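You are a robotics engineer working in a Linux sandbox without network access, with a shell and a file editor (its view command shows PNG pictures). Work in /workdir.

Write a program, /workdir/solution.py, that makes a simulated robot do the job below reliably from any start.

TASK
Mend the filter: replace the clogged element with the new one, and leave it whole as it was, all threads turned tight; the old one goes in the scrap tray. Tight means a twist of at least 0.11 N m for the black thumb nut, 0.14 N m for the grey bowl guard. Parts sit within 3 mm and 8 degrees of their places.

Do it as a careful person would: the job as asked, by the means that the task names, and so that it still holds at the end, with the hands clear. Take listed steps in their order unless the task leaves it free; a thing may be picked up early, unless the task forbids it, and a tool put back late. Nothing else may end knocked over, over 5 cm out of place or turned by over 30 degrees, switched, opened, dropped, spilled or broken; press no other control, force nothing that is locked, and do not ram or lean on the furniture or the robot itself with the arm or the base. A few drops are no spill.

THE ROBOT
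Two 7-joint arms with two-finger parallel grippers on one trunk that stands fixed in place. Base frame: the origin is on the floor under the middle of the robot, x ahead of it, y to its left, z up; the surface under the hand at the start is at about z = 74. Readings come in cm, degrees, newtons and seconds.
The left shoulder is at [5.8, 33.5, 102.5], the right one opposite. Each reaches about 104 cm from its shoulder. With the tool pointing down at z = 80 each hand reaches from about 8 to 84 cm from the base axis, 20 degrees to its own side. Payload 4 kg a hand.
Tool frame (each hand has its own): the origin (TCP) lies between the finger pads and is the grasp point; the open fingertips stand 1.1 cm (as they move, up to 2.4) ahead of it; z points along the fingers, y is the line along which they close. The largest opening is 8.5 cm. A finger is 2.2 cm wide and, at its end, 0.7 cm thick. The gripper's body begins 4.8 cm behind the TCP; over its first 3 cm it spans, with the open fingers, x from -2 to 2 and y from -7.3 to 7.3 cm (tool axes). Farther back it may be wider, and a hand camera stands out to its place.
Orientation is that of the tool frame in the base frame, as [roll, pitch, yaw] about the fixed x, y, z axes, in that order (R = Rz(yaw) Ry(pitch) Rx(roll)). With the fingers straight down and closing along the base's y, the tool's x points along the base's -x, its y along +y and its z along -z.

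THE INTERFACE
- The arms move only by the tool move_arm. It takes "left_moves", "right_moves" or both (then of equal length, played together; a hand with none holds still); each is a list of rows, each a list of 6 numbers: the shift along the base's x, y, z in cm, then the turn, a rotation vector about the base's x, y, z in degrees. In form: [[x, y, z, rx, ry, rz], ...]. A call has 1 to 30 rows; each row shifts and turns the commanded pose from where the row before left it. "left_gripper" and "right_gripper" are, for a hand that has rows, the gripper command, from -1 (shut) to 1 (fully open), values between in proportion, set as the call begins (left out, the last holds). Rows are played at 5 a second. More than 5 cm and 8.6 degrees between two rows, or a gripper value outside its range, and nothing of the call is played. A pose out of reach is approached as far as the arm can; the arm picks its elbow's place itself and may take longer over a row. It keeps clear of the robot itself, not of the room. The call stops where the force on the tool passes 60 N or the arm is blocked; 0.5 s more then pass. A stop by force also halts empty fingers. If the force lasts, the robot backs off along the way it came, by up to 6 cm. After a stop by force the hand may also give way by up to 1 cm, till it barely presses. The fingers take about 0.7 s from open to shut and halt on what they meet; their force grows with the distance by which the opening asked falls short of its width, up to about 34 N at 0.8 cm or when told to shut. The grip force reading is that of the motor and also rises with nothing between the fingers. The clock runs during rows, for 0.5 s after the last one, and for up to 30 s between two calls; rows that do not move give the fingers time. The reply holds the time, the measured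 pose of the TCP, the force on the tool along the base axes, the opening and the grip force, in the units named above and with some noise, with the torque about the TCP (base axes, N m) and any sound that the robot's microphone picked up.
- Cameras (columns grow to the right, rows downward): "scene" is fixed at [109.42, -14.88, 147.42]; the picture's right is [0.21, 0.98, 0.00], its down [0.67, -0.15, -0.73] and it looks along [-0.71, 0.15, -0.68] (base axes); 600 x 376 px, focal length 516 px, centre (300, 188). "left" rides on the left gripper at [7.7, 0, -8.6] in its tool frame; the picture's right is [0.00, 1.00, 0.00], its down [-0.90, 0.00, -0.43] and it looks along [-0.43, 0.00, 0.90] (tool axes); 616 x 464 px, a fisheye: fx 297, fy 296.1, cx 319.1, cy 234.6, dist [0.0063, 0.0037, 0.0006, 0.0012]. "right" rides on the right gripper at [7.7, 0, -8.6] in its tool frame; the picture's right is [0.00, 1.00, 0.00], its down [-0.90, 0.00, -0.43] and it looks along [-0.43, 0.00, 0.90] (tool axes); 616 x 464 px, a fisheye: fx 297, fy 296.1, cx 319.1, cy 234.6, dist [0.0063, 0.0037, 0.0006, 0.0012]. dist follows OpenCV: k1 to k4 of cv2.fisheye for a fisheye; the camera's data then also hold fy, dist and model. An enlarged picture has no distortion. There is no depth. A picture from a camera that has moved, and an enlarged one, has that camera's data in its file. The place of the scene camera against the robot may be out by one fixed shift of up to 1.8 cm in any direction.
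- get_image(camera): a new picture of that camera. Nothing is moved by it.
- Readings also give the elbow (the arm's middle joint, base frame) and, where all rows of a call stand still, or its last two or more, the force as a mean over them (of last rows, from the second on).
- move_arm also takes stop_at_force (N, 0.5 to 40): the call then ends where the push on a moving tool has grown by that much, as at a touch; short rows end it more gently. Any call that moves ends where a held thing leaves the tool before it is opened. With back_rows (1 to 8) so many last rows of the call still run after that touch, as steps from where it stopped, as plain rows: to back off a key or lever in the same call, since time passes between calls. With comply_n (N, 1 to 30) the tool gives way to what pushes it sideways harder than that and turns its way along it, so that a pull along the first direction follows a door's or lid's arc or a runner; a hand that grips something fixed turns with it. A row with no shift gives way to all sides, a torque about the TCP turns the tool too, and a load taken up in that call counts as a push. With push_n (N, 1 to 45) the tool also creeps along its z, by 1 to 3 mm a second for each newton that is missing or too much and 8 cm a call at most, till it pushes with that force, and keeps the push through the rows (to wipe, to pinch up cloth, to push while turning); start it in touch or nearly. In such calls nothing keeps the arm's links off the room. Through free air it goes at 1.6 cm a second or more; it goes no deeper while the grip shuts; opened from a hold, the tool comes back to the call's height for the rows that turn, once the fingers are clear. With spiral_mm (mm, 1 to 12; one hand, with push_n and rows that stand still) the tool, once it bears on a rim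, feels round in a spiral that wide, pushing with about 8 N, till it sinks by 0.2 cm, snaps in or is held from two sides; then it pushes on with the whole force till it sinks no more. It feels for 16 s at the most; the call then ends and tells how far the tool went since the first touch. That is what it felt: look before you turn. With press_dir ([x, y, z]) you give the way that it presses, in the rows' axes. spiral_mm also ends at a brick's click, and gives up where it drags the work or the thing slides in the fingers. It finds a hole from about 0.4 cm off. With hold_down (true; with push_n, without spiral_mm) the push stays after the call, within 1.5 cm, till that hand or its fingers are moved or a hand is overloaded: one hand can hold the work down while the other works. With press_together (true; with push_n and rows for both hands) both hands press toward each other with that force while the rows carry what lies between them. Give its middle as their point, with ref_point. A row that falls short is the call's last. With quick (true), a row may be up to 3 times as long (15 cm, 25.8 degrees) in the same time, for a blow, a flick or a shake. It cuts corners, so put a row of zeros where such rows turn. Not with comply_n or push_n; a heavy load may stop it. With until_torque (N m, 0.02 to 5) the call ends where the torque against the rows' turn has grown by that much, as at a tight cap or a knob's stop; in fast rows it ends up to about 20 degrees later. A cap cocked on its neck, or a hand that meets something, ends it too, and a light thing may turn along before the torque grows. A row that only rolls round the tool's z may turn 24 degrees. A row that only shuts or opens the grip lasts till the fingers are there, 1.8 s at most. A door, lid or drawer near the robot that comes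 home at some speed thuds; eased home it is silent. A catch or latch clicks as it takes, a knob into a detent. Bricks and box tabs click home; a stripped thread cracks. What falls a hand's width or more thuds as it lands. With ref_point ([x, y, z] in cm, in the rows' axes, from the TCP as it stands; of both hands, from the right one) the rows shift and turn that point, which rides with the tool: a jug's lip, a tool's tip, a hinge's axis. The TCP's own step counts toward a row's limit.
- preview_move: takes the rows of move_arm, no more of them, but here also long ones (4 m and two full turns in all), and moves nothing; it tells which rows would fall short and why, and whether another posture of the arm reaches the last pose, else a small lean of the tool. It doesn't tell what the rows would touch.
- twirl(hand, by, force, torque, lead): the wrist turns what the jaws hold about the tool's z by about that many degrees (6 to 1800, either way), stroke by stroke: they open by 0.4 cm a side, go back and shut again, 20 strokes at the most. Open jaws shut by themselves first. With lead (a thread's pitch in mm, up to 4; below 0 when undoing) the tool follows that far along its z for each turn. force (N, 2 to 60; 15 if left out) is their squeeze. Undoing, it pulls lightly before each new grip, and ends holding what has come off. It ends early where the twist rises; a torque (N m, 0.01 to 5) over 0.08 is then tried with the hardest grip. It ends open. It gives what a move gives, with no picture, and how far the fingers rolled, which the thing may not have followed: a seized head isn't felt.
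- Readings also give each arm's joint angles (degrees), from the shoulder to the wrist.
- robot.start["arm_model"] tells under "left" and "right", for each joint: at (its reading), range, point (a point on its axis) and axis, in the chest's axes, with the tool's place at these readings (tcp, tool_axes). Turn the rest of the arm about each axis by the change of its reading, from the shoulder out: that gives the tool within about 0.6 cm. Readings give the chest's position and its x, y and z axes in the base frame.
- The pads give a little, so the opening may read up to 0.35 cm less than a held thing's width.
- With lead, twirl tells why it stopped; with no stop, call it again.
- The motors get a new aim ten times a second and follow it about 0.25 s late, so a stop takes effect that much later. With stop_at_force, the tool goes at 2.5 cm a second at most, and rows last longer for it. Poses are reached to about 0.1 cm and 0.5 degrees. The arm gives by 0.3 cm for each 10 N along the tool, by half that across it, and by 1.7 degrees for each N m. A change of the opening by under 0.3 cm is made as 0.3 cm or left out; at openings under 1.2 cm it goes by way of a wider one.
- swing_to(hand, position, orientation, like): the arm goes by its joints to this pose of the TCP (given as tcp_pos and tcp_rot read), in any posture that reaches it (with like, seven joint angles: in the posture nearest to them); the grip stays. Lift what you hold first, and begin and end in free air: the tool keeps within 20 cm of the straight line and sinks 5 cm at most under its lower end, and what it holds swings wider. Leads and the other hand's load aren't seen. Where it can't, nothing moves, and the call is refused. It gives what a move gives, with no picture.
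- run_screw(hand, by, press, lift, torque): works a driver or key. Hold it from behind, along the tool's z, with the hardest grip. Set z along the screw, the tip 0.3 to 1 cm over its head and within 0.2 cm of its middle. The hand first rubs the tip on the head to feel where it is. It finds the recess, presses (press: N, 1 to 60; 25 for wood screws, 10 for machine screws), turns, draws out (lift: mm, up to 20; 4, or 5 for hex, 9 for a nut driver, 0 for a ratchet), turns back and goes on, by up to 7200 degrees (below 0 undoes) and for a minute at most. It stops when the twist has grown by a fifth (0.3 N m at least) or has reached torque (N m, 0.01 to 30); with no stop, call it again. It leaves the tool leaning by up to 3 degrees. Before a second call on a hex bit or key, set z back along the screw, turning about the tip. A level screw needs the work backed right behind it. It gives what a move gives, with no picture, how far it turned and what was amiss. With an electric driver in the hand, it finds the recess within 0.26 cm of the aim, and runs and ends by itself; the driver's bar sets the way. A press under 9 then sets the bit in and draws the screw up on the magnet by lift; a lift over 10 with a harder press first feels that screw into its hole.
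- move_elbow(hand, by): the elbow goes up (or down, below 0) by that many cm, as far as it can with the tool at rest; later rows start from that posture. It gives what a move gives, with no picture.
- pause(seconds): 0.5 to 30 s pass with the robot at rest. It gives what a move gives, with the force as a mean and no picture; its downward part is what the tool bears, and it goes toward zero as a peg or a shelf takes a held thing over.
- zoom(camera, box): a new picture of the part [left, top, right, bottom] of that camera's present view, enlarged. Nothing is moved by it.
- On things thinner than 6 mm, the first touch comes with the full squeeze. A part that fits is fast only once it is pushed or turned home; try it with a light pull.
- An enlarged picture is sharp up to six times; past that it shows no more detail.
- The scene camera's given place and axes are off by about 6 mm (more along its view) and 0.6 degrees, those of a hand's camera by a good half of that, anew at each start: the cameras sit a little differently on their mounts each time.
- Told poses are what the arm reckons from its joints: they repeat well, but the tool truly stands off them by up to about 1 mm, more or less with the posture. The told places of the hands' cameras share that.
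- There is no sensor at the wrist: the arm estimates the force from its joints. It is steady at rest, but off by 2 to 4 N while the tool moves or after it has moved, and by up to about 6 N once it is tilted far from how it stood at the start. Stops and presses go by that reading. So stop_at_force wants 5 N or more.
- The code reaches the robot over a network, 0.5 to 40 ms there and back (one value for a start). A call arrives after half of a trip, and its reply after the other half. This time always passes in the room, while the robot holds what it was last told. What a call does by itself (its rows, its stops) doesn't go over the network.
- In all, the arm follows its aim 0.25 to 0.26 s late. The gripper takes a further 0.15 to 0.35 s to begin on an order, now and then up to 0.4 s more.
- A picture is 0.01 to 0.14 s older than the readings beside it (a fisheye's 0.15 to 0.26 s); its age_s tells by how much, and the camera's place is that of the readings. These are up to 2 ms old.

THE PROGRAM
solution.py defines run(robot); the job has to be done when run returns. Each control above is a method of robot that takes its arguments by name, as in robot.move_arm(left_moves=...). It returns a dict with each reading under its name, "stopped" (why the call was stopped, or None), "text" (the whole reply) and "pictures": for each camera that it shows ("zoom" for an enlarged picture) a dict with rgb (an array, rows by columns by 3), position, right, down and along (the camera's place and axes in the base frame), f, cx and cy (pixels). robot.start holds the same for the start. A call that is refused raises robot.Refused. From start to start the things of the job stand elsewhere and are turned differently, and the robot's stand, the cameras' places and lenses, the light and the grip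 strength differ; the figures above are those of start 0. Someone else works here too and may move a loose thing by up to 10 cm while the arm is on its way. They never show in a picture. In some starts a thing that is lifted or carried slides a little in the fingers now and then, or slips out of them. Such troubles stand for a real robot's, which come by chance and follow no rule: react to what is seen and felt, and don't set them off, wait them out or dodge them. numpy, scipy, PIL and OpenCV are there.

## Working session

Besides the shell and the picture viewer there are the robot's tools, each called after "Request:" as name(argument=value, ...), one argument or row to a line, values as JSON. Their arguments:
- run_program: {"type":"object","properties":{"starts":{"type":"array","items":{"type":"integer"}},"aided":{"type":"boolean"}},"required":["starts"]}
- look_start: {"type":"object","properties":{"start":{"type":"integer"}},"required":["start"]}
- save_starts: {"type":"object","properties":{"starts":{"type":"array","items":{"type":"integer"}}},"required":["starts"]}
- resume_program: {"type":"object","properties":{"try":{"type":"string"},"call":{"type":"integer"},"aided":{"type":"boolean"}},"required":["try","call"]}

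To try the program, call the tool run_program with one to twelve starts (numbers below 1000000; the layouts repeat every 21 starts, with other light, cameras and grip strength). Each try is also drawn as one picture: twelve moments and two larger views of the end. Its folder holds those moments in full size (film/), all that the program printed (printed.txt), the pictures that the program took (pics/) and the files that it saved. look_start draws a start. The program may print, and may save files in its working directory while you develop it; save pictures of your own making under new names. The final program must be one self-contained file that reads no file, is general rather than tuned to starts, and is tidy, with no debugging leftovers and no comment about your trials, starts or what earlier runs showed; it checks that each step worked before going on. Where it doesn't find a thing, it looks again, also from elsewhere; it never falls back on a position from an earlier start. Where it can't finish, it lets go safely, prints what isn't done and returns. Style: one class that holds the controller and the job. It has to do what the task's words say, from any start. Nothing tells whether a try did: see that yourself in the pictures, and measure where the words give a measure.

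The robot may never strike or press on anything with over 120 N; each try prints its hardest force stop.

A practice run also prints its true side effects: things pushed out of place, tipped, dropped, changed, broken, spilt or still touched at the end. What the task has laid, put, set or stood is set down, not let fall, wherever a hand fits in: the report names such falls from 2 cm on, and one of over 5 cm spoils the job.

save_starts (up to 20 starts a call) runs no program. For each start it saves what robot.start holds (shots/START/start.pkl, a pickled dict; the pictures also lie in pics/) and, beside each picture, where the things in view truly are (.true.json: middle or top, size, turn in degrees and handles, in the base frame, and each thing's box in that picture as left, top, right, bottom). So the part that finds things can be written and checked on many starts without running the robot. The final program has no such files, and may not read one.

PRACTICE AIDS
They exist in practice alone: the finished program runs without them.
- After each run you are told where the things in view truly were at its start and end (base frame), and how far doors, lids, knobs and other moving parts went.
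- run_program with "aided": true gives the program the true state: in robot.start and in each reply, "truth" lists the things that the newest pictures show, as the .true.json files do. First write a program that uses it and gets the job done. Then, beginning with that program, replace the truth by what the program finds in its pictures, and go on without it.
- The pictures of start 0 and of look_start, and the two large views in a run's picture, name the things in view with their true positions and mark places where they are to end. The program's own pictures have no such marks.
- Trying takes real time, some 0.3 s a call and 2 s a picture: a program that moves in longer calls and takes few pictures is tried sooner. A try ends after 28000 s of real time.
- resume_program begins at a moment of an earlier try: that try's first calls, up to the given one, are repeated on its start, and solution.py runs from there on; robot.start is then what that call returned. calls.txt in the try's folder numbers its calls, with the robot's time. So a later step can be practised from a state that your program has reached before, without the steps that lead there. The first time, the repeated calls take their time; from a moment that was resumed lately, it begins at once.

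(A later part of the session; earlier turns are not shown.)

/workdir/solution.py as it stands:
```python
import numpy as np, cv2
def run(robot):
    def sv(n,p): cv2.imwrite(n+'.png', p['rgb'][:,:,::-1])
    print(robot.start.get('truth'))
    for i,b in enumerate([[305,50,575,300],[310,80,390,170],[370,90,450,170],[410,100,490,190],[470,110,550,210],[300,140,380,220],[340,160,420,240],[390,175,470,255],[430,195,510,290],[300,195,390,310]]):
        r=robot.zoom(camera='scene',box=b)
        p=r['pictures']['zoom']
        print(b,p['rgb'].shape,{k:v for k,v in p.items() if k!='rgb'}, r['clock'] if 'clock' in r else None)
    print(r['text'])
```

View /workdir/pics/m.png

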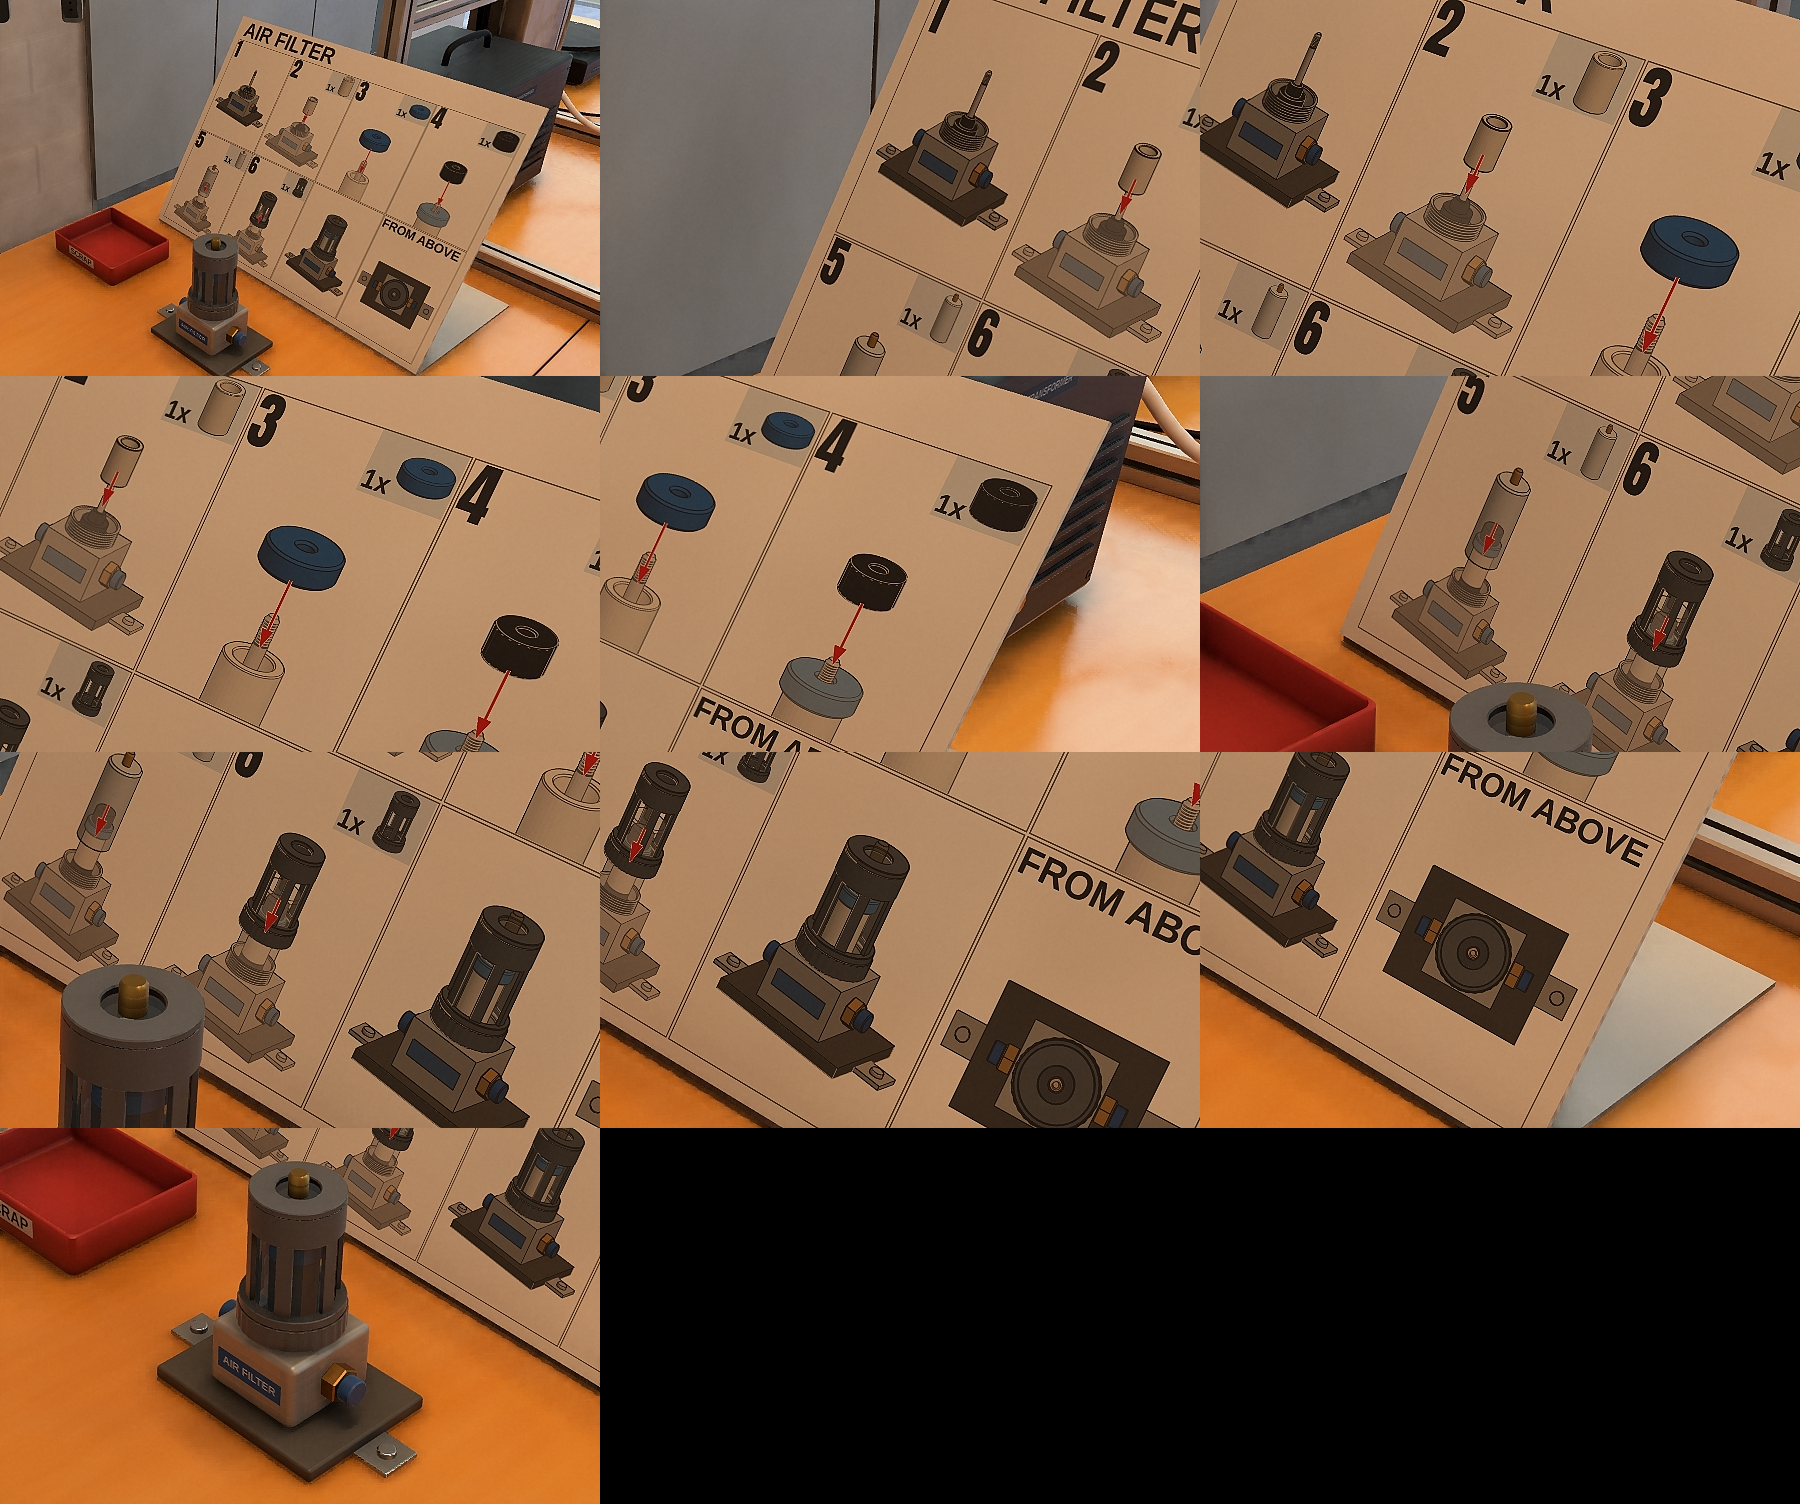

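View /workdir/pics/m_right0.png

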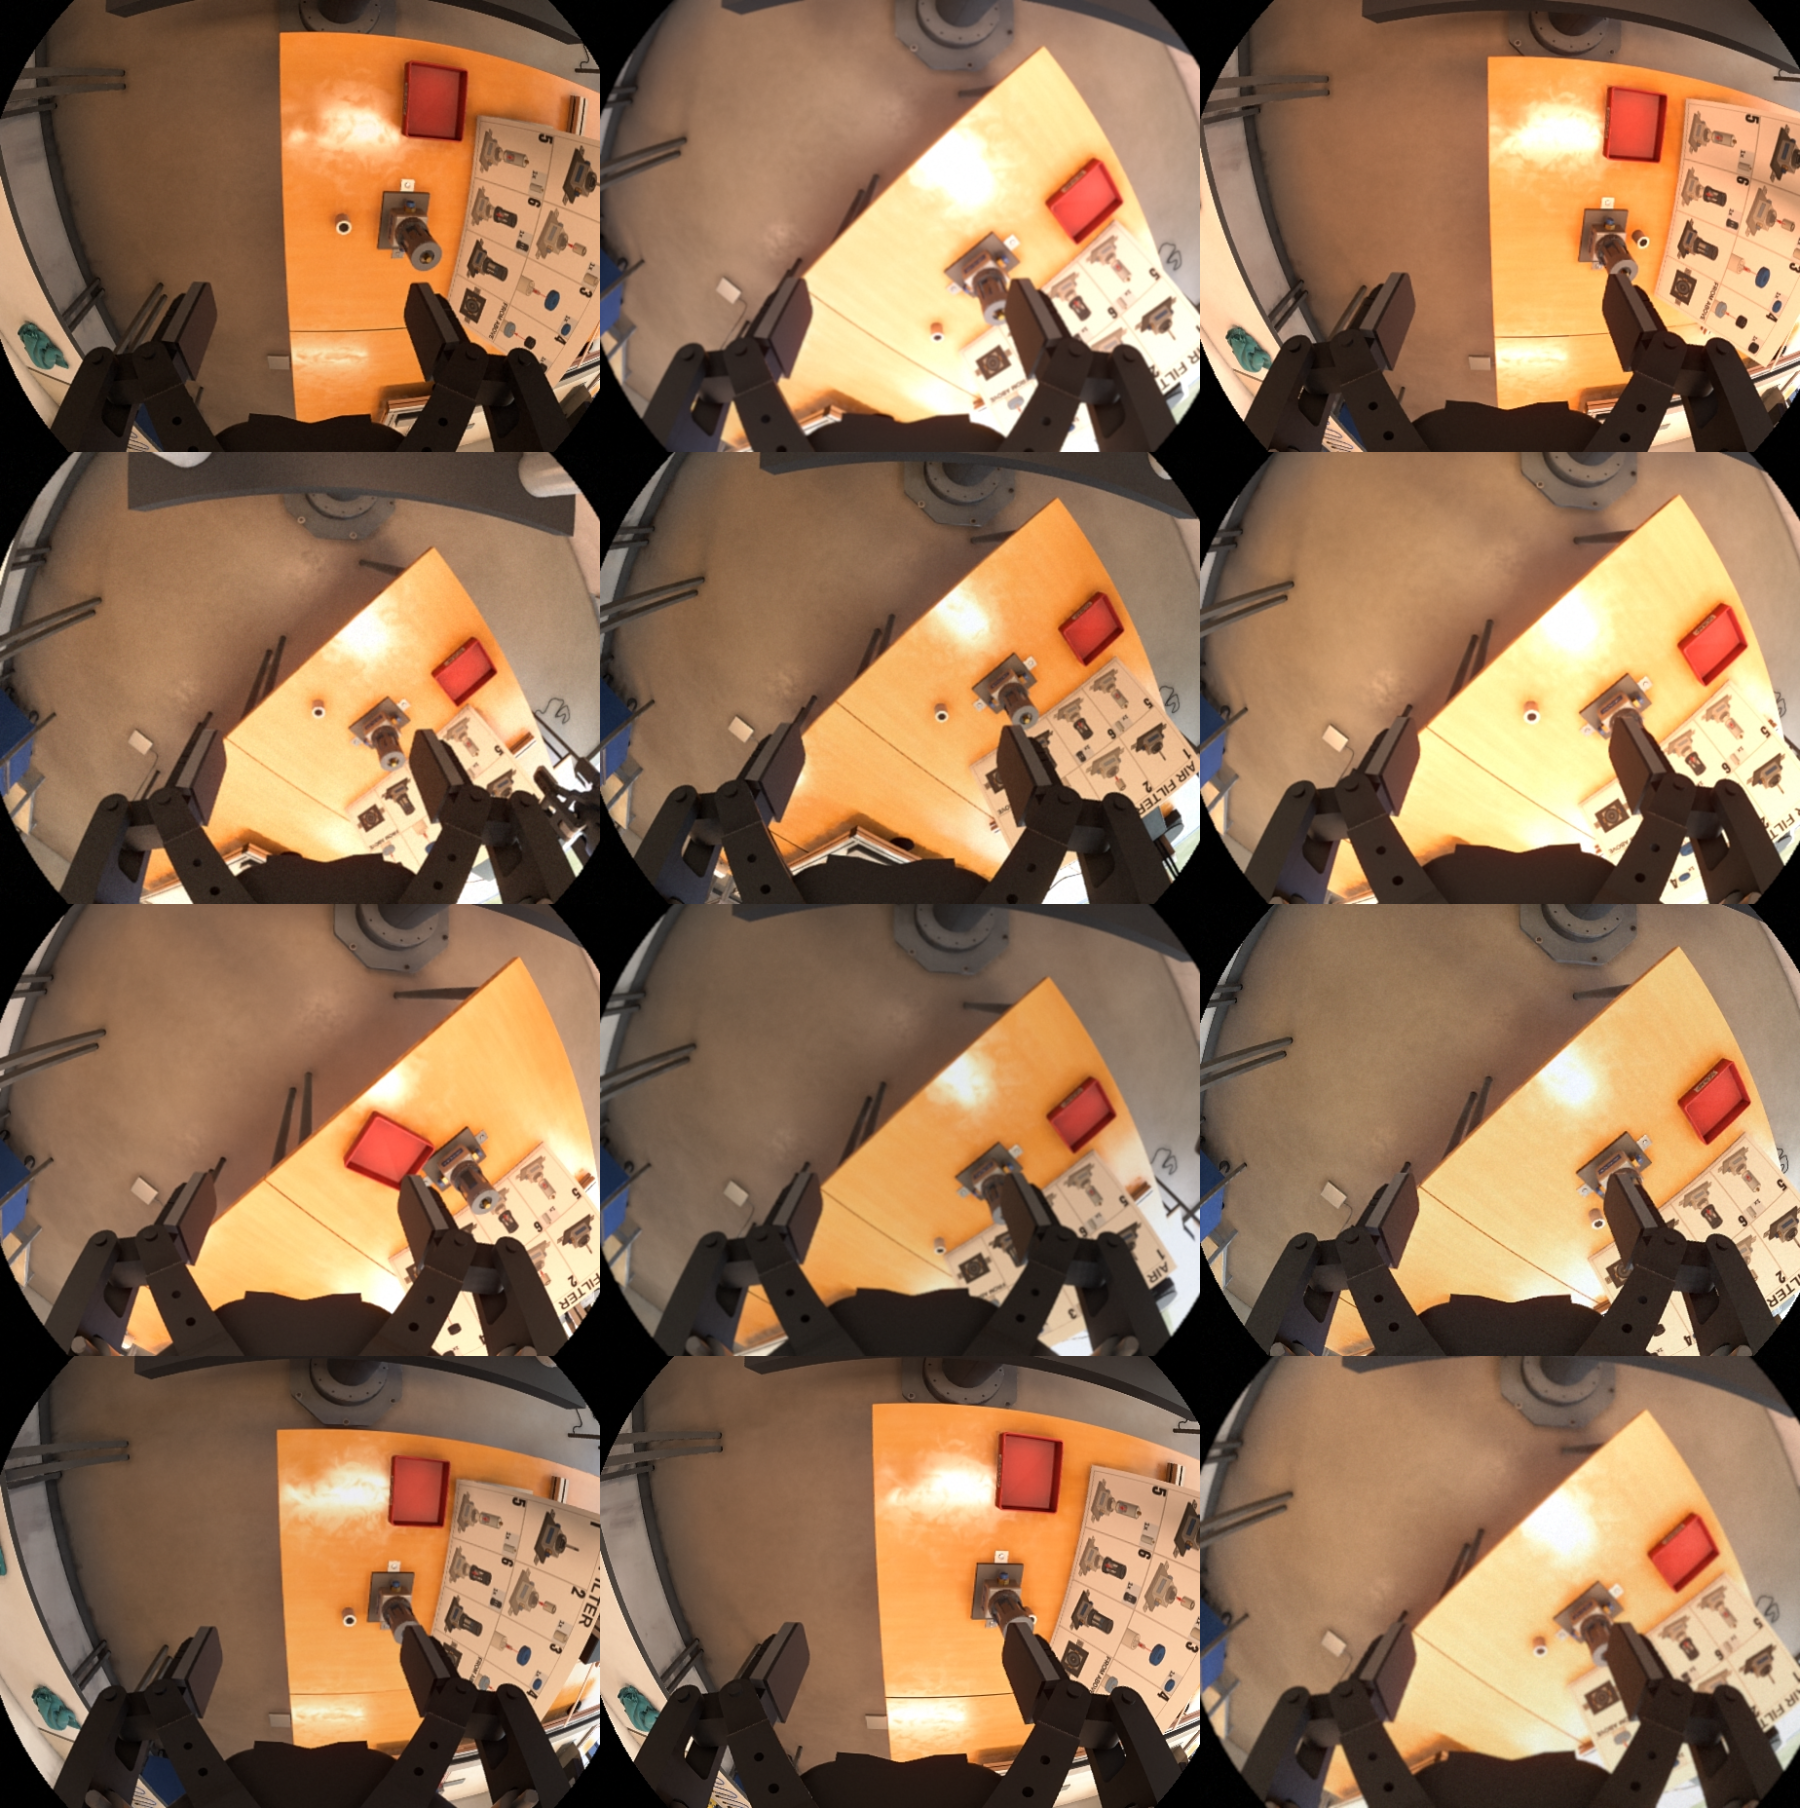

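```bash
cd /workdir; grep -ho '{"name": "black thumb[^}]*}' shots/*/pics/*.true.json | head -3; cat shots/*/pics/*.true.json | grep -o '"name": "[^"]*"' | sort | uniq -c; python3 - <<'E'
import pickle
for i in range(21):
    s=pickle.load(open(f'/workdir/shots/{i}/start.pkl','rb'))
    p=s['pictures']['right']
    print(i,s['right_joint angles'],s['right_tcp_rot'],p['f'],p['cx'],p['cy'],p['dist'],(p['position']-s['right_tcp_pos']).round(2),p['along'], s['pictures']['scene']['f'])
E
```

```text
{"name": "black thumb nut", "centre": [62.2, 2.8, 84.5], "size": [2.3, 2.3, 1.2], "yaw": -45.0, "tilt": 0, "foot_top_z": [83.9, 85.1]}
{"name": "black thumb nut", "centre": [62.2, 2.8, 84.5], "size": [2.3, 2.3, 1.2], "yaw": -45.0, "tilt": 0, "foot_top_z": [83.9, 85.1]}
{"name": "black thumb nut", "centre": [62.2, 2.8, 84.5], "size": [2.3, 2.3, 1.2], "yaw": -45.0, "tilt": 0, "foot_top_z": [83.9, 85.1], "box": [361, 244, 373, 251]}
      3 "name": "black thumb nut"
      6 "name": "black transformer"
     15 "name": "blue baffle"
     63 "name": "clear filter cover"
     63 "name": "clogged element"
     63 "name": "grey bowl guard"
     45 "name": "leaflet"
     63 "name": "new element"
    123 "name": "scrap tray"
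0 [11.7, 21.3, -29.0, 71.1, 10.1, 90.1, 141.0] [-180.0, 0.0, 180.0] 297.0 319.1 234.6 [0.0063 0.0037 0.0006 0.0012] [-7.66 -0.11  8.64] [ 0.4304  0.0011 -0.9026] 516.5
1 [0.2, 15.3, -31.2, 85.9, 8.0, 81.0, 148.2] [-180.0, 0.0, -180.0] 297.0 319.1 234.6 [0.0063 0.0037 0.0006 0.0012] [-7.81 -0.04  8.65] [ 4.284e-01 -5.000e-04 -9.036e-01] 509.3
2 [-35.9, 21.1, -78.1, 83.3, 20.7, 92.0, 139.4] [-180.0, 0.1, -179.9] 297.0 319.1 234.6 [0.0063 0.0037 0.0006 0.0012] [-7.75  0.09  8.62] [ 4.311e-01  5.000e-04 -9.023e-01] 516.5
3 [34.5, 7.1, -1.0, 78.4, 0.1, 94.4, 144.5] [180.0, 0.0, 180.0] 297.0 319.1 234.6 [0.0063 0.0037 0.0006 0.0012] [-7.82 -0.09  8.62] [ 0.4315  0.0019 -0.9021] 516.5
4 [-18.1, 14.3, -51.6, 75.9, 11.2, 94.9, 148.3] [179.9, 0.1, 180.0] 297.0 319.1 234.6 [0.0063 0.0037 0.0006 0.0012] [-7.67 -0.08  8.66] [ 4.318e-01 -5.000e-04 -9.020e-01] 516.5
5 [-26.9, 23.4, -54.2, 82.8, 19.0, 83.4, 152.7] [-179.9, 0.0, 179.9] 297.0 319.1 234.6 [0.0063 0.0037 0.0006 0.0012] [-7.56  0.03  8.66] [ 0.429  -0.0022 -0.9033] 516.5
6 [-46.0, 32.6, -82.9, 88.9, 32.4, 87.1, 142.6] [180.0, 0.0, 179.9] 297.0 319.1 234.6 [0.0063 0.0037 0.0006 0.0012] [-7.72  0.08  8.64] [ 4.305e-01 -4.000e-04 -9.027e-01] 516.5
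7 [2.0, 15.3, -30.5, 80.0, 7.7, 86.7, 148.0] [-180.0, 0.1, -180.0] 297.0 319.1 234.6 [0.0063 0.0037 0.0006 0.0012] [-7.57  0.08  8.56] [ 0.4313  0.0014 -0.9023] 516.5
8 [-23.8, 24.2, -51.5, 84.1, 19.0, 80.7, 151.8] [180.0, 0.0, 180.0] 297.0 319.1 234.6 [0.0063 0.0037 0.0006 0.0012] [-7.6   0.06  8.65] [ 0.4312  0.0011 -0.9023] 516.5
9 [5.0, 17.0, -30.9, 71.8, 8.7, 93.5, 145.9] [-179.9, 0.0, -179.8] 297.0 319.1 234.6 [0.0063 0.0037 0.0006 0.0012] [-7.59  0.04  8.34] [ 4.304e-01 -4.000e-04 -9.027e-01] 493.5
10 [-24.5, 17.6, -61.3, 84.6, 15.4, 86.8, 143.5] [-180.0, 0.0, 180.0] 297.0 319.1 234.6 [0.0063 0.0037 0.0006 0.0012] [-7.83  0.04  8.63] [ 4.319e-01  3.000e-04 -9.019e-01] 491.7
11 [-26.3, 22.4, -70.6, 83.2, 21.2, 89.1, 136.7] [-179.9, 0.1, -180.0] 297.0 319.1 234.6 [0.0063 0.0037 0.0006 0.0012] [-7.59  0.04  8.64] [ 0.4321 -0.0014 -0.9018] 516.5
12 [34.8, 7.4, -1.1, 79.6, 0.1, 92.9, 144.2] [180.0, 0.0, -180.0] 297.0 319.1 234.6 [0.0063 0.0037 0.0006 0.0012] [-7.78  0.04  8.64] [ 0.4303 -0.0016 -0.9027] 516.5
13 [-17.7, 8.2, -40.5, 79.1, 5.4, 94.7, 157.9] [180.0, 0.0, 179.9] 297.0 319.1 234.6 [0.0063 0.0037 0.0006 0.0012] [-7.54 -0.03  8.63] [ 0.4309 -0.0017 -0.9023] 516.5
14 [-12.8, 12.6, -41.5, 86.8, 8.3, 83.7, 151.1] [180.0, 0.0, -180.0] 297.0 319.1 234.6 [0.0063 0.0037 0.0006 0.0012] [-7.68  0.14  8.64] [ 4.319e-01  9.000e-04 -9.020e-01] 431.1
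15 [10.7, 19.9, -27.3, 75.9, 9.0, 86.3, 142.8] [-180.0, 0.0, 180.0] 297.0 319.1 234.6 [0.0063 0.0037 0.0006 0.0012] [-7.61  0.13  8.68] [ 4.307e-01  3.000e-04 -9.025e-01] 516.5
16 [-16.0, 10.0, -41.5, 83.7, 6.6, 88.9, 154.7] [-180.0, -0.1, 179.9] 297.0 319.1 234.6 [0.0063 0.0037 0.0006 0.0012] [-7.5   0.03  8.62] [ 0.4295 -0.0022 -0.903 ] 430.2
17 [-47.7, 21.9, -90.0, 83.3, 22.1, 96.1, 140.2] [-180.0, 0.0, -180.0] 297.0 319.1 234.6 [0.0063 0.0037 0.0006 0.0012] [-7.55 -0.05  8.63] [ 0.4319 -0.002  -0.9019] 516.5
18 [-9.1, 13.4, -40.0, 79.6, 8.5, 90.0, 150.0] [179.9, 0.1, -179.9] 297.0 319.1 234.6 [0.0063 0.0037 0.0006 0.0012] [-7.7  -0.15  8.66] [ 0.4318  0.0023 -0.902 ] 468.5
19 [-5.5, 19.1, -42.3, 87.2, 13.0, 78.7, 142.4] [-180.0, 0.0, -179.9] 297.0 319.1 234.6 [0.0063 0.0037 0.0006 0.0012] [-7.79  0.04  8.63] [ 0.4305 -0.     -0.9026] 516.5
20 [-36.4, 30.6, -74.5, 82.6, 29.4, 88.6, 143.4] [180.0, 0.1, 179.9] 297.0 319.1 234.6 [0.0063 0.0037 0.0006 0.0012] [-7.62 -0.11  8.62] [ 0.4323  0.0012 -0.9018] 516.5
```

```bash
mkdir -p /workdir/dev; cd /workdir; cat > dev/base.py <<'E'
import numpy as np, cv2, pickle
from scipy.spatial.transform import Rotation as Rot

def down(yaw):
    c,s=np.cos(np.radians(yaw)),np.sin(np.radians(yaw))
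    return np.array([[c,s,0],[s,-c,0],[0,0,-1.]])

class B:
    def __init__(s,robot):
        s.r=robot; s.last=robot.start; s.truth={}; s.note(robot.start); s.n=0
    def note(s,r):
        if 'right_tcp_pos' in r: s.last=r
        for t in r.get('truth') or []:
            if 'centre' in t: s.truth[t['name']]=t
        return r
    @property
    def p(s): return np.array(s.last['right_tcp_pos'],float)
    @property
    def R(s): return Rot.from_euler('xyz',s.last['right_tcp_rot'],degrees=True).as_matrix()
    @property
    def yaw(s):
        R=s.R; y=np.degrees(np.arctan2(R[1,0],R[0,0]))
        return y+360 if y<-140 else y
    def st(s,tag=''):
        r=s.last
        print(tag,'t',r['clock'],'p',r['right_tcp_pos'],'rot',r['right_tcp_rot'],'F',r['right_force'],'T',r['right_wrist_torque'],'w',r['right_grip_width'],r['right_finger_force'],'j',r['right_joint angles'],r['stopped'])
    def mv(s,rows,**k):
        r=s.note(s.r.move_arm(right_moves=[list(map(float,x)) for x in rows],**k)); return r
    def go(s,p,yaw=None,step=4.0,**k):
        d=np.array(p,float)-s.p
        if yaw is None: yaw=s.yaw
        dy=yaw-s.yaw
        fix=Rot.from_matrix(down(s.yaw)@s.R.T).as_rotvec(degrees=True)
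        n=int(max(1,np.ceil(np.linalg.norm(d)/step),np.ceil(abs(dy)/8)))
        rows=[[*(d/n),0,0,dy/n] for i in range(n)]
        rows[0][3]+=fix[0]; rows[0][4]+=fix[1]
        while rows:
            r=s.mv(rows[:30],**k); rows=rows[30:]
        return r
    def grip(s,w,**k):
        return s.mv([[0]*6],right_gripper=float(np.clip(w/8.5*2-1,-1,1)),**k)
    def pic(s,cam='right'):
        r=s.note(s.r.get_image(camera=cam)); return r['pictures'][cam]
    def zoom(s,box,cam='right'):
        r=s.note(s.r.zoom(camera=cam,box=[int(b) for b in box])); return r['pictures']['zoom']
    def proj(s,p,X):
        d=np.array(X)-p['position']; x,y,z=d@p['right'],d@p['down'],d@p['along']
        if p.get('model')=='fisheye':
            r=np.hypot(x,y); th=np.arctan2(r,z); k=p['dist']
            t=th*(1+k[0]*th**2+k[1]*th**4+k[2]*th**6+k[3]*th**8)
            return np.array([p['cx']+p['f']*t*x/r,p['cy']+p['fy']*t*y/r])
        return np.array([p['cx']+p['f']*x/z,p['cy']+p['f']*y/z])
    def zs(s,X,h=40):
        u=s.proj(s.r.start['pictures']['scene'] if 'scene' in s.r.start['pictures'] else s.pic('scene'),X)
        return s.zoom([max(0,u[0]-h*1.6),max(0,u[1]-h),min(600,u[0]+h*1.6),min(376,u[1]+h)],'scene')
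E
cat > dev/e1.py <<'E'
def run(robot):
    b=B(robot)
    F=np.array(b.truth['grey bowl guard']['centre'][:2])
    r=robot.move_arm(left_moves=[[-3,3,1,0,0,0]]*5)
    print(r['text']); print(r.keys(), r['pictures'].keys())
    b.note(r)
    b.go([*F,100],180); b.st()
    b.go([*F,92],180); b.st()
    for yaw in (180,90,0,-90):
        b.go([*F,92],yaw); b.st()
        p=b.pic(); u=b.proj(p,[*F,86.6]); print(u)
        z=b.zoom([u[0]-80,u[1]-80,u[0]+80,u[1]+80]); print({k:v for k,v in z.items() if k!='rgb'},z['rgb'].shape)
    b.go([*F,92],30); b.st()
    b.grip(6.5); b.st()
    b.go([*F,85.6],30); b.st()
    b.go([*F,85.6],30); b.st()
    b.pic()
    r=b.grip(0); b.st('grip')
    b.note(robot.pause(seconds=0.5)); b.st('pause')
    b.pic(); b.zs([*F,84])
    r=b.note(robot.twirl(hand='right',by=-360,force=30,lead=-2)); print(r['text'])
    b.pic(); b.zs([*F,84]); print(b.truth['grey bowl guard'])
E
cat dev/base.py dev/e1.py > solution.py
```

```text
(no output)
```

Request:
run_program(
  starts=[4],
  aided=true,
)

```text
start 4: the program ran to its end; ended at 54 s after 27 calls; force stops 0; side effects: none; picture: runs/004_start4/film.png
truly, at the start (base frame, cm): new element middle [64.2, -13.3, 75.6], turned -10.0 degrees; blue baffle middle [58.7, -0.7, 83.4], turned -45.0 degrees; clear filter cover middle [58.7, -0.7, 83.0], turned -45.0 degrees; grey bowl guard middle [58.7, -0.7, 82.7], turned -45.0 degrees; clogged element middle [58.7, -0.7, 81.4], turned -45.0 degrees; scrap tray top [46.0, 16.3, 74.4], turned -45.0 degrees; scrap tray middle [46.0, 16.3, 75.4], turned -45.0 degrees; leaflet middle [72.9, 16.1, 87.3], turned -47.0 degrees
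truly, at the end (base frame, cm): new element middle [64.2, -13.3, 75.6], turned -10.0 degrees; blue baffle middle [58.7, -0.7, 83.4], turned -45.0 degrees; clear filter cover middle [58.7, -0.7, 83.0], turned -45.0 degrees; black thumb nut middle [58.7, -0.7, 84.5], turned -45.0 degrees; grey bowl guard middle [58.7, -0.7, 82.9], turned -45.0 degrees; clogged element middle [58.7, -0.7, 81.4], turned -45.0 degrees; scrap tray top [46.0, 16.3, 74.4], turned -45.0 degrees; leaflet middle [72.9, 16.1, 87.3], turned -47.0 degrees; scrap tray middle [46.0, 16.3, 75.4], turned -45.0 degrees
3]), 'down': array([-0.9061,  0.0012,  0.423 ]), 'along': array([-0.423 , -0.0032, -0.9061]), 'f': 1075.5, 'cx': 320.3, 'cy': 237.9, 'age_s': 0.244} (616, 616, 3)
 t 15.4 p [58.68, -0.68, 91.98] rot [179.7, 0.3, -90.1] F [-1.1, -0.8, 0.6] T [0.14, -0.15, -0.03] w 8.53 0.0 j [39.1, 48.6, 18.8, 56.3, -14.7, 77.2, -113.2] None
[319.11961255 252.84274789]
{'position': array([ 58.76,  -8.51, 100.6 ]), 'right': array([-1.    ,  0.0015,  0.0045]), 'down': array([0.0034, 0.9017, 0.4325]), 'along': array([-0.0034,  0.4325, -0.9017]), 'f': 1075.5, 'cx': 308.3, 'cy': 237.9, 'age_s': 0.239} (616, 616, 3)
 t 19.2 p [58.67, -0.75, 92.03] rot [180.0, -0.1, 30.1] F [0.9, -1.3, -0.9] T [0.25, 0.06, -0.06] w 8.53 0.1 j [27.4, 48.4, -9.4, 56.1, 7.2, 75.9, -5.3] None
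 t 20.3 p [58.65, -0.64, 92.04] rot [-179.9, -0.1, 30.0] F [0.6, -1.6, -0.7] T [0.31, 0.02, -0.13] w 6.51 0.1 j [27.5, 48.5, -9.4, 55.9, 7.2, 76.0, -5.4] None
 t 21.2 p [58.7, -0.73, 85.58] rot [180.0, -0.1, 30.0] F [-1.0, -0.5, 1.0] T [0.18, -0.11, -0.04] w 6.51 0.1 j [27.4, 51.7, -9.0, 61.5, 7.6, 67.1, -5.9] None
 t 22.0 p [58.66, -0.73, 85.54] rot [-179.9, -0.1, 30.0] F [-0.2, 0.2, 0.4] T [0.11, 0.0, -0.03] w 6.51 0.2 j [27.3, 51.7, -9.0, 61.7, 7.6, 67.0, -5.9] None
grip t 23.8 p [58.71, -0.69, 85.58] rot [-179.9, -0.2, 30.1] F [-1.0, -0.9, -0.2] T [0.17, -0.12, -0.07] w 4.77 30.6 j [27.3, 51.7, -9.0, 61.5, 7.6, 67.1, -5.8] None
pause t 24.8 p [58.71, -0.69, 85.58] rot [-179.9, -0.2, 30.1] F [-1.2, -1.1, -0.1] T [0.19, -0.14, -0.07] w 4.77 30.1 j [27.3, 51.7, -9.0, 61.5, 7.6, 67.1, -5.8] None
clock: 53.8
left_tcp_pos: [27.9, 31.49, 112.34]
left_tcp_rot: [-180.0, 0.0, 180.0]
left_force: [-2.1, 0.6, -1.4]
left_mean force: [-2.06, 0.66, -1.34]
left_wrist_torque: [-0.07, -0.09, 0.1]
left_grip_width: 8.53
left_finger_force: 0.1
left_joint angles: [7.7, -13.1, 3.0, 103.5, 0.6, 89.6, 175.2]
left_elbow: [-3.39, 34.8, 143.5]
right_tcp_pos: [58.71, -0.67, 85.83]
right_tcp_rot: [-179.7, 0.0, -149.6]
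right_force: [0.0, -0.4, -0.1]
right_mean force: [-0.03, -0.35, -0.05]
right_wrist_torque: [0.04, 0.02, -0.02]
right_grip_width: 7.04
right_finger_force: 0.1
right_joint angles: [13.8, 58.7, -44.9, 60.0, 39.1, 74.8, 157.1]
right_elbow: [40.92, -25.19, 124.69]
chest position: [0.02, 0.01, 102.47]
chest axes: [[1.0, 0.0, 0.0], [0.0, 1.0, 0.0], [0.0, 0.0, 1.0]]
fingers rolled: -360.0
strokes: 3
{'name': 'grey bowl guard', 'centre': [58.7, -0.7, 82.9], 'size': [5.6, 5.6, 7.8], 'yaw': -45.0, 'tilt': 0, 'foot_top_z': [79.0, 86.8]}
```

```bash
cd /workdir; ls runs runs/004_start4/pics | tr '\n' ' '; echo; cat runs/004_start4/calls.txt | tr '\n' ';'; echo; head -c 3500 runs/004_start4/printed.txt
cat > dev/mont.py <<'E'
import sys,cv2,numpy as np
def mont(files,out,cols=3,w=600,label=True):
    ims=[]
    for f in files:
        im=cv2.imread(f) if isinstance(f,str) else f
        s=w/im.shape[1]; im=cv2.resize(im,None,fx=s,fy=s,interpolation=cv2.INTER_AREA if s<1 else cv2.INTER_CUBIC)
        if label and isinstance(f,str): cv2.putText(im,'/'.join(f.split('/')[-3::2]),(4,14),0,0.45,(0,255,0),1)
        ims.append(im[:,:w])
    rows=[]
    for i in range(0,len(ims),cols):
        r=ims[i:i+cols]; h=max(x.shape[0] for x in r)
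        r=[cv2.copyMakeBorder(x,0,h-x.shape[0],0,w-x.shape[1],0) for x in r]
        while len(r)<cols: r.append(np.zeros_like(r[0]))
        rows.append(np.hstack(r))
    cv2.imwrite(out,np.vstack(rows))
if __name__=='__main__':
    mont(sys.argv[3:],'/workdir/pics/m.png',int(sys.argv[1]),int(sys.argv[2]))
E
python3 dev/mont.py 4 450 $(ls runs/004_start4/pics/*.png | tail -n +4)
```

```text
runs: 003_start4 004_start4  runs/004_start4/pics: 000_left.json 000_left.png 000_right.json 000_right.png 000_scene.json 000_scene.png 006_right.json 006_right.png 007_zoom.json 007_zoom.png 009_right.json 009_right.png 010_zoom.json 010_zoom.png 013_right.json 013_right.png 014_zoom.json 014_zoom.png 016_right.json 016_right.png 017_zoom.json 017_zoom.png 023_right.json 023_right.png 027_right.json 027_right.png 028_zoom.json 028_zoom.png 031_right.json 031_right.png 032_zoom.json 032_zoom.png 
1 2.5 s move_arm;2 4.6 s move_arm;3 5.7 s move_arm;4 6.5 s move_arm;5 6.5 s get_image;6 6.5 s zoom;7 9.4 s move_arm;8 9.4 s get_image;9 9.5 s zoom;10 12.4 s move_arm;11 12.4 s get_image;12 12.5 s zoom;13 15.4 s move_arm;14 15.4 s get_image;15 15.5 s zoom;16 19.2 s move_arm;17 20.3 s move_arm;18 21.2 s move_arm;19 22.0 s move_arm;20 22.0 s get_image;21 23.8 s move_arm;22 24.8 s pause;23 24.8 s get_image;24 24.9 s zoom;25 53.8 s twirl;26 53.8 s get_image;27 53.8 s zoom;
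clock: 2.5
left_tcp_pos: [27.86, 31.51, 112.33]
left_tcp_rot: [-179.9, 0.1, 179.9]
left_force: [0.8, 0.1, 0.1]
left_wrist_torque: [0.15, 0.18, 0.0]
left_grip_width: 8.53
left_finger_force: 0.1
left_joint angles: [7.8, -13.3, 3.2, 103.6, 0.6, 89.6, 175.4]
left_elbow: [-3.51, 34.79, 143.39]
right_tcp_pos: [41.52, -19.8, 115.29]
right_tcp_rot: [179.9, 0.1, 180.0]
right_force: [0.2, -1.0, -0.4]
right_wrist_torque: [0.15, 0.01, -0.01]
right_grip_width: 8.53
right_finger_force: 0.0
right_joint angles: [-18.1, 14.3, -51.6, 75.9, 11.2, 94.9, 148.3]
right_elbow: [15.2, -36.8, 143.39]
left joints allow a turn about the tool's z of: [0.0, -360.0]
chest position: [0.02, 0.02, 102.47]
chest axes: [[1.0, 0.0, 0.0], [0.0, 1.0, -0.0001], [0.0, 0.0001, 1.0]]
dict_keys(['stopped', 'text', 'clock', 'left_tcp_pos', 'left_tcp_rot', 'left_force', 'left_wrist_torque', 'left_grip_width', 'left_finger_force', 'left_joint angles', 'left_elbow', 'right_tcp_pos', 'right_tcp_rot', 'right_force', 'right_wrist_torque', 'right_grip_width', 'right_finger_force', 'right_joint angles', 'right_elbow', "left joints allow a turn about the tool's z of", 'chest position', 'chest axes', 'truth', 'pictures']) dict_keys([])
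 t 4.6 p [58.69, -0.62, 100.07] rot [-180.0, -0.1, -180.0] F [-1.1, -1.4, 0.1] T [0.26, -0.13, 0.0] w 8.53 0.0 j [18.5, 51.3, -41.0, 43.5, 30.8, 92.9, 134.6] None
 t 5.7 p [58.75, -0.76, 91.95] rot [-180.0, 0.1, -180.0] F [-1.0, -1.0, 1.8] T [0.12, -0.14, -0.12] w 8.53 0.1 j [16.0, 53.6, -40.1, 55.1, 31.8, 80.4, 131.5] None
 t 6.5 p [58.74, -0.74, 91.98] rot [179.9, 0.1, -180.0] F [-1.0, -0.7, 1.4] T [0.09, -0.15, -0.12] w 8.53 0.0 j [16.0, 53.6, -40.2, 55.1, 31.8, 80.4, 131.5] None
[322.49679685 250.00996602]
{'position': array([ 51.07,  -0.87, 100.63]), 'right': array([ 0.e+00,  1.e+00, -9.e-04]), 'down': array([9.019e-01, 4.000e-04, 4.319e-01]), 'along': array([ 4.319e-01, -9.000e-04, -9.019e-01]), 'f': 1076.3, 'cx': 296.0, 'cy': 245.8, 'age_s': 0.251} (616, 616, 3)
 t 9.4 p [58.69, -0.7, 91.99] rot [-179.7, 0.1, 90.0] F [0.6, -0.9, 0.1] T [0.12, 0.03, -0.09] w 8.53 0.1 j [22.8, 50.2, -21.0, 54.9, 16.2, 77.7, 49.7] None
[318.82442086 248.61934609]
{'position': array([ 58.77,   6.87, 100.63]), 'right': array([ 1.    ,  0.0016, -0.0051]), 'down': array([ 0.0037, -0.9014,  0.4329]), 'along': array([-0.0039, -0.4329, -0.9014]), 'f': 1078.8, 'cx': 312.2, 'cy': 253.9, 'age_s': 0.226} (616, 616, 3)
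 t 12.4 p [58.69, -0.69, 92.02] rot [179.9, -0.4, 0.0] F [-1.6, -1.4, 1.1] T [0.27, -0.26, -0.05] w 8.53 0.1 j [31.2, 47.8, -0.9, 56.5, 1.0, 75.4, -32.0] None
[316.6477105  252.13109361]
{'position': array([ 66.34,  -0.8 , 100.72]), 'right': array([ 3.0e-04, -1.0e+00,  3.4e-03]), 'down': array([-0.9061,  0.0012,  0.423 ]), 'along': array([-0.423 , -0.0032, -0.9061]), 'f': 1075.5, 'cx': 320.3, 'cy': 237.9, 'age_s': 0.244} (616, 616, 3)
 t 15.4 p [58.68, -0.68, 91.98] rot [179.7, 0.3, -90.1] F [-1.1, -0.8, 0.6] T [0.14, -0.15, -0.03] w 8.53 0.0 j [39.1, 48.6, 18.8, 56.3, -14.7, 77.2, -113.2] None
[319.11961255 252.84274789]
{'position': array([ 58.76,  -8.51, 100.6 ]), 'right': array([-1.    ,  0.0015,  0.0045]), 'down': array([0.0034, 0.9017, 0.4325]), 'along': array([-0.0034,  0.4325, -0.9017]), 'f': 1075.5, 'cx': 308.3, 'cy': 237.9, 'age_s': 0.239} (616, 616, 3)
 t 19.2 p [58.67, -0.75, 92.03] rot [180.0, -0.1, 30.1] F [0.9, -1.3, -0.9] T [0.25, 0.06, -0.06] w 8.53 0.1 j [27.4, 48.4, -9.4, 56.1, 7.2, 75.9, -5.3] None
 t 20.3 p [58.65, -0.64, 92.04] rot [-179.9, -0.1, 
```

View /workdir/pics/m.png

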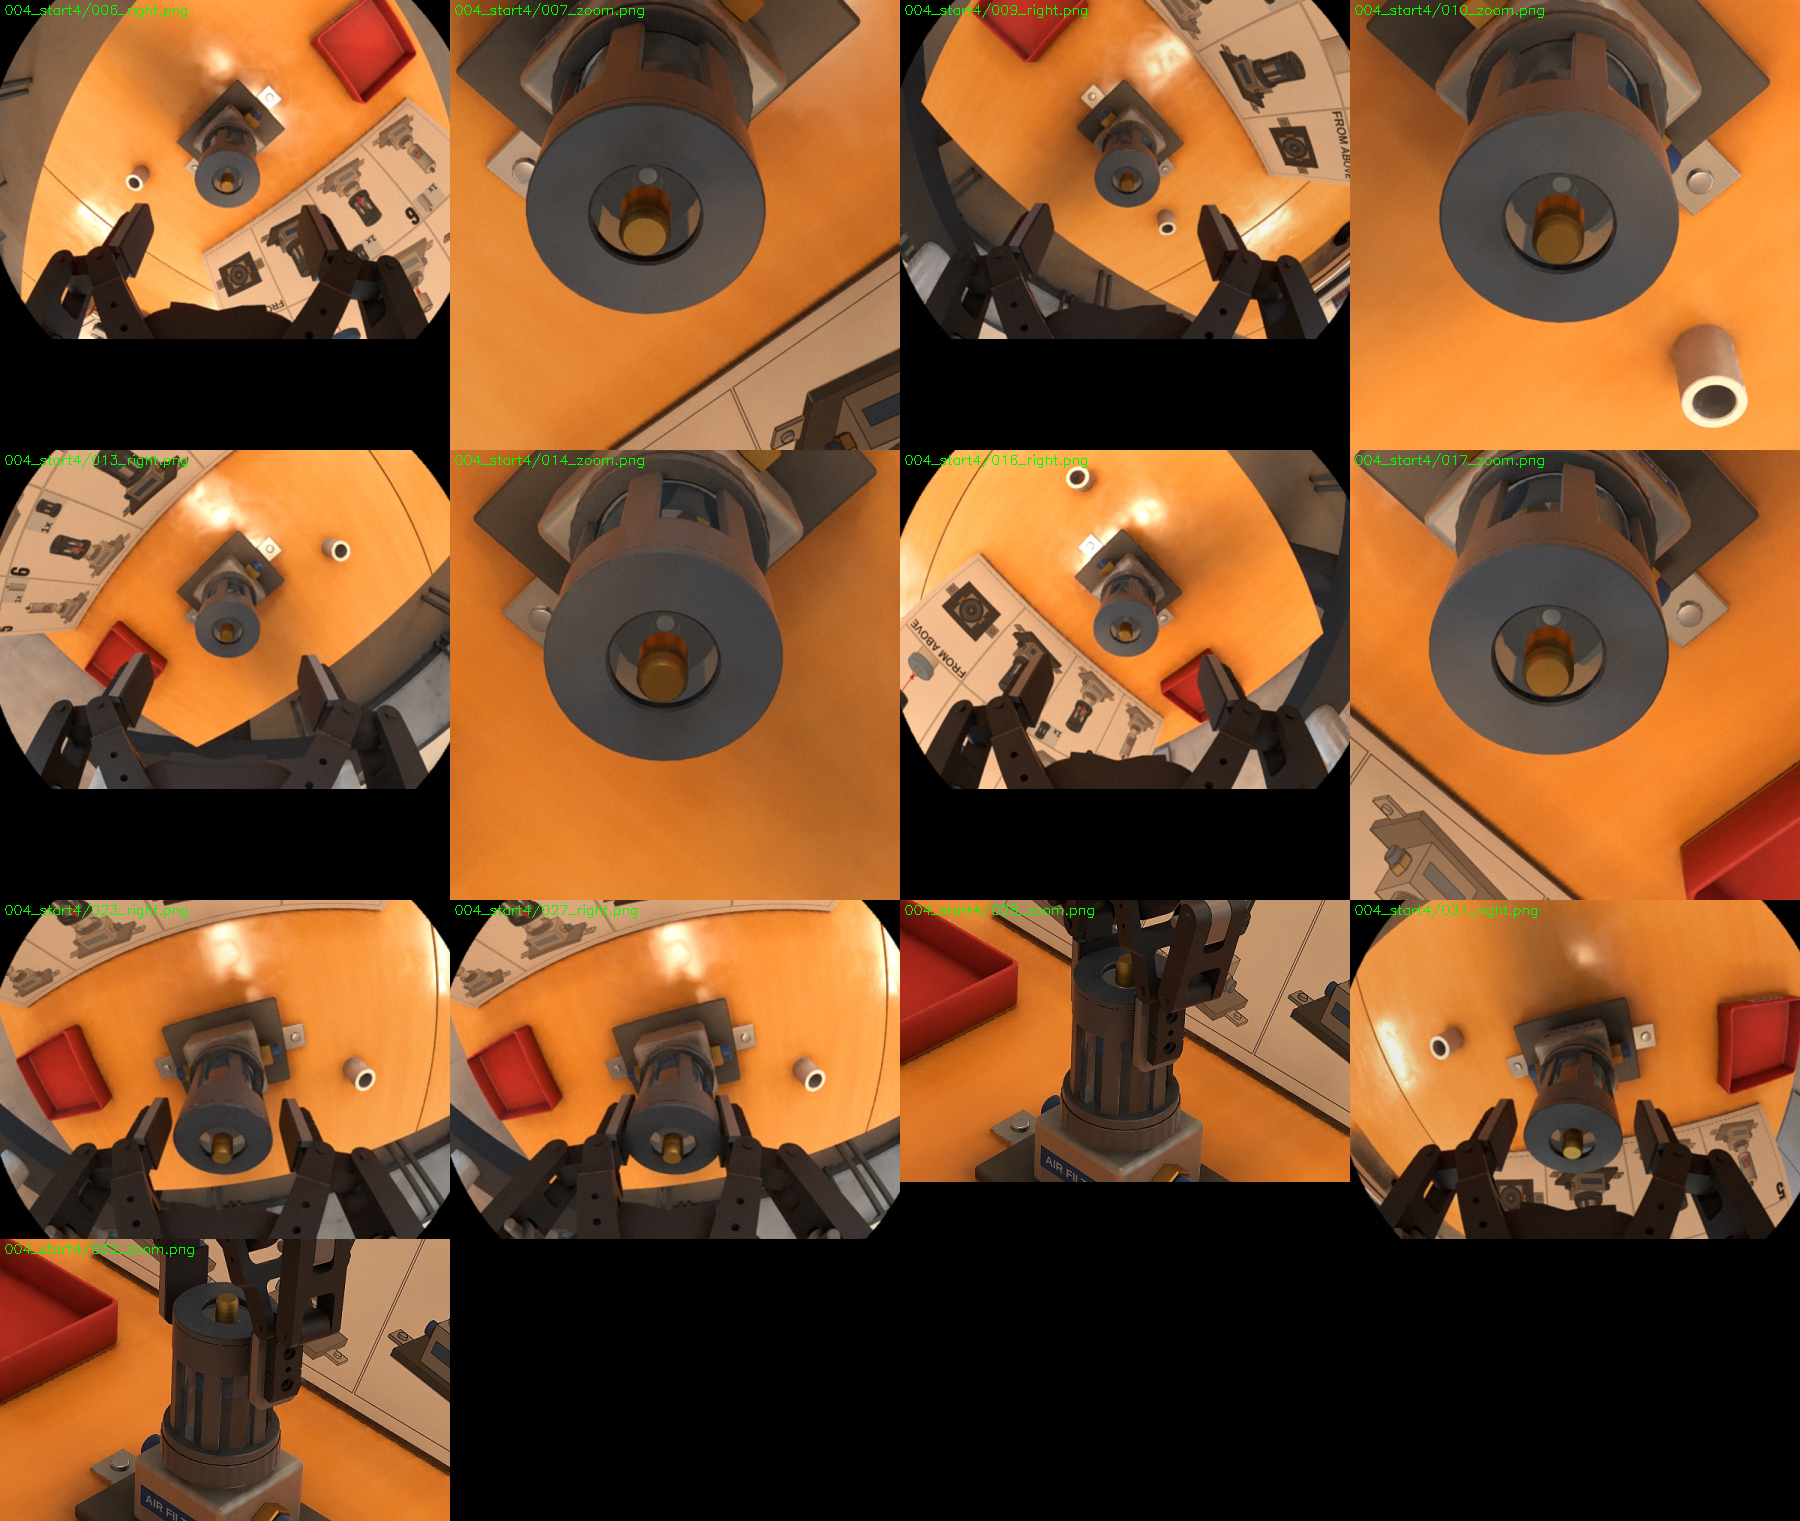

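```bash
cd /workdir; cat >> dev/base.py <<'E'
    def tw(s,**k):
        r=s.note(s.r.twirl(hand='right',**k))
        print('TWIRL',k,{a:b for a,b in r.items() if not a.startswith(('left','right_','chest','text','truth','pictures'))}); s.st('  '); return r
    def tr(s,*names):
        for n,t in s.truth.items():
            if any(k in n for k in names): print('   TRUE',n,t['centre'],t['tilt'],t['foot_top_z'])
    def zh(s,X,h=80):
        p=s.pic(); u=s.proj(p,X)
        return s.zoom([u[0]-h,u[1]-h,u[0]+h,u[1]+h])
    def zs(s,X,h=40):
        if not hasattr(s,'sc'): s.sc=s.pic('scene')
        u=s.proj(s.sc,X)
        return s.zoom([max(0,u[0]-h*1.6),max(0,u[1]-h),min(600,u[0]+h*1.6),min(376,u[1]+h)],'scene')
E
cat > dev/e2.py <<'E'
def run(robot):
    b=B(robot)
    b.note(robot.pause(seconds=0.5))
    F=np.array([58.7,-0.7])
    r=b.tw(by=-1800,force=30,lead=-2); print(r['text'][-400:])
    b.zs([*F,84]); b.tr('guard','cover')
    if r['right_grip_width']>5.2: return
    b.grip(0); b.st()
    p=b.p
    b.go(p+[0,0,3],step=0.5,stop_at_force=10); b.st('lift'); b.zs([*F,84]); b.tr('guard','cover')
    b.go([*F,95.5],step=1); b.st('lift'); b.zs([*F,88],50); b.pic(); b.tr('guard','cover')
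E
cat dev/base.py dev/e2.py > solution.py
```

```text
(no output)
```

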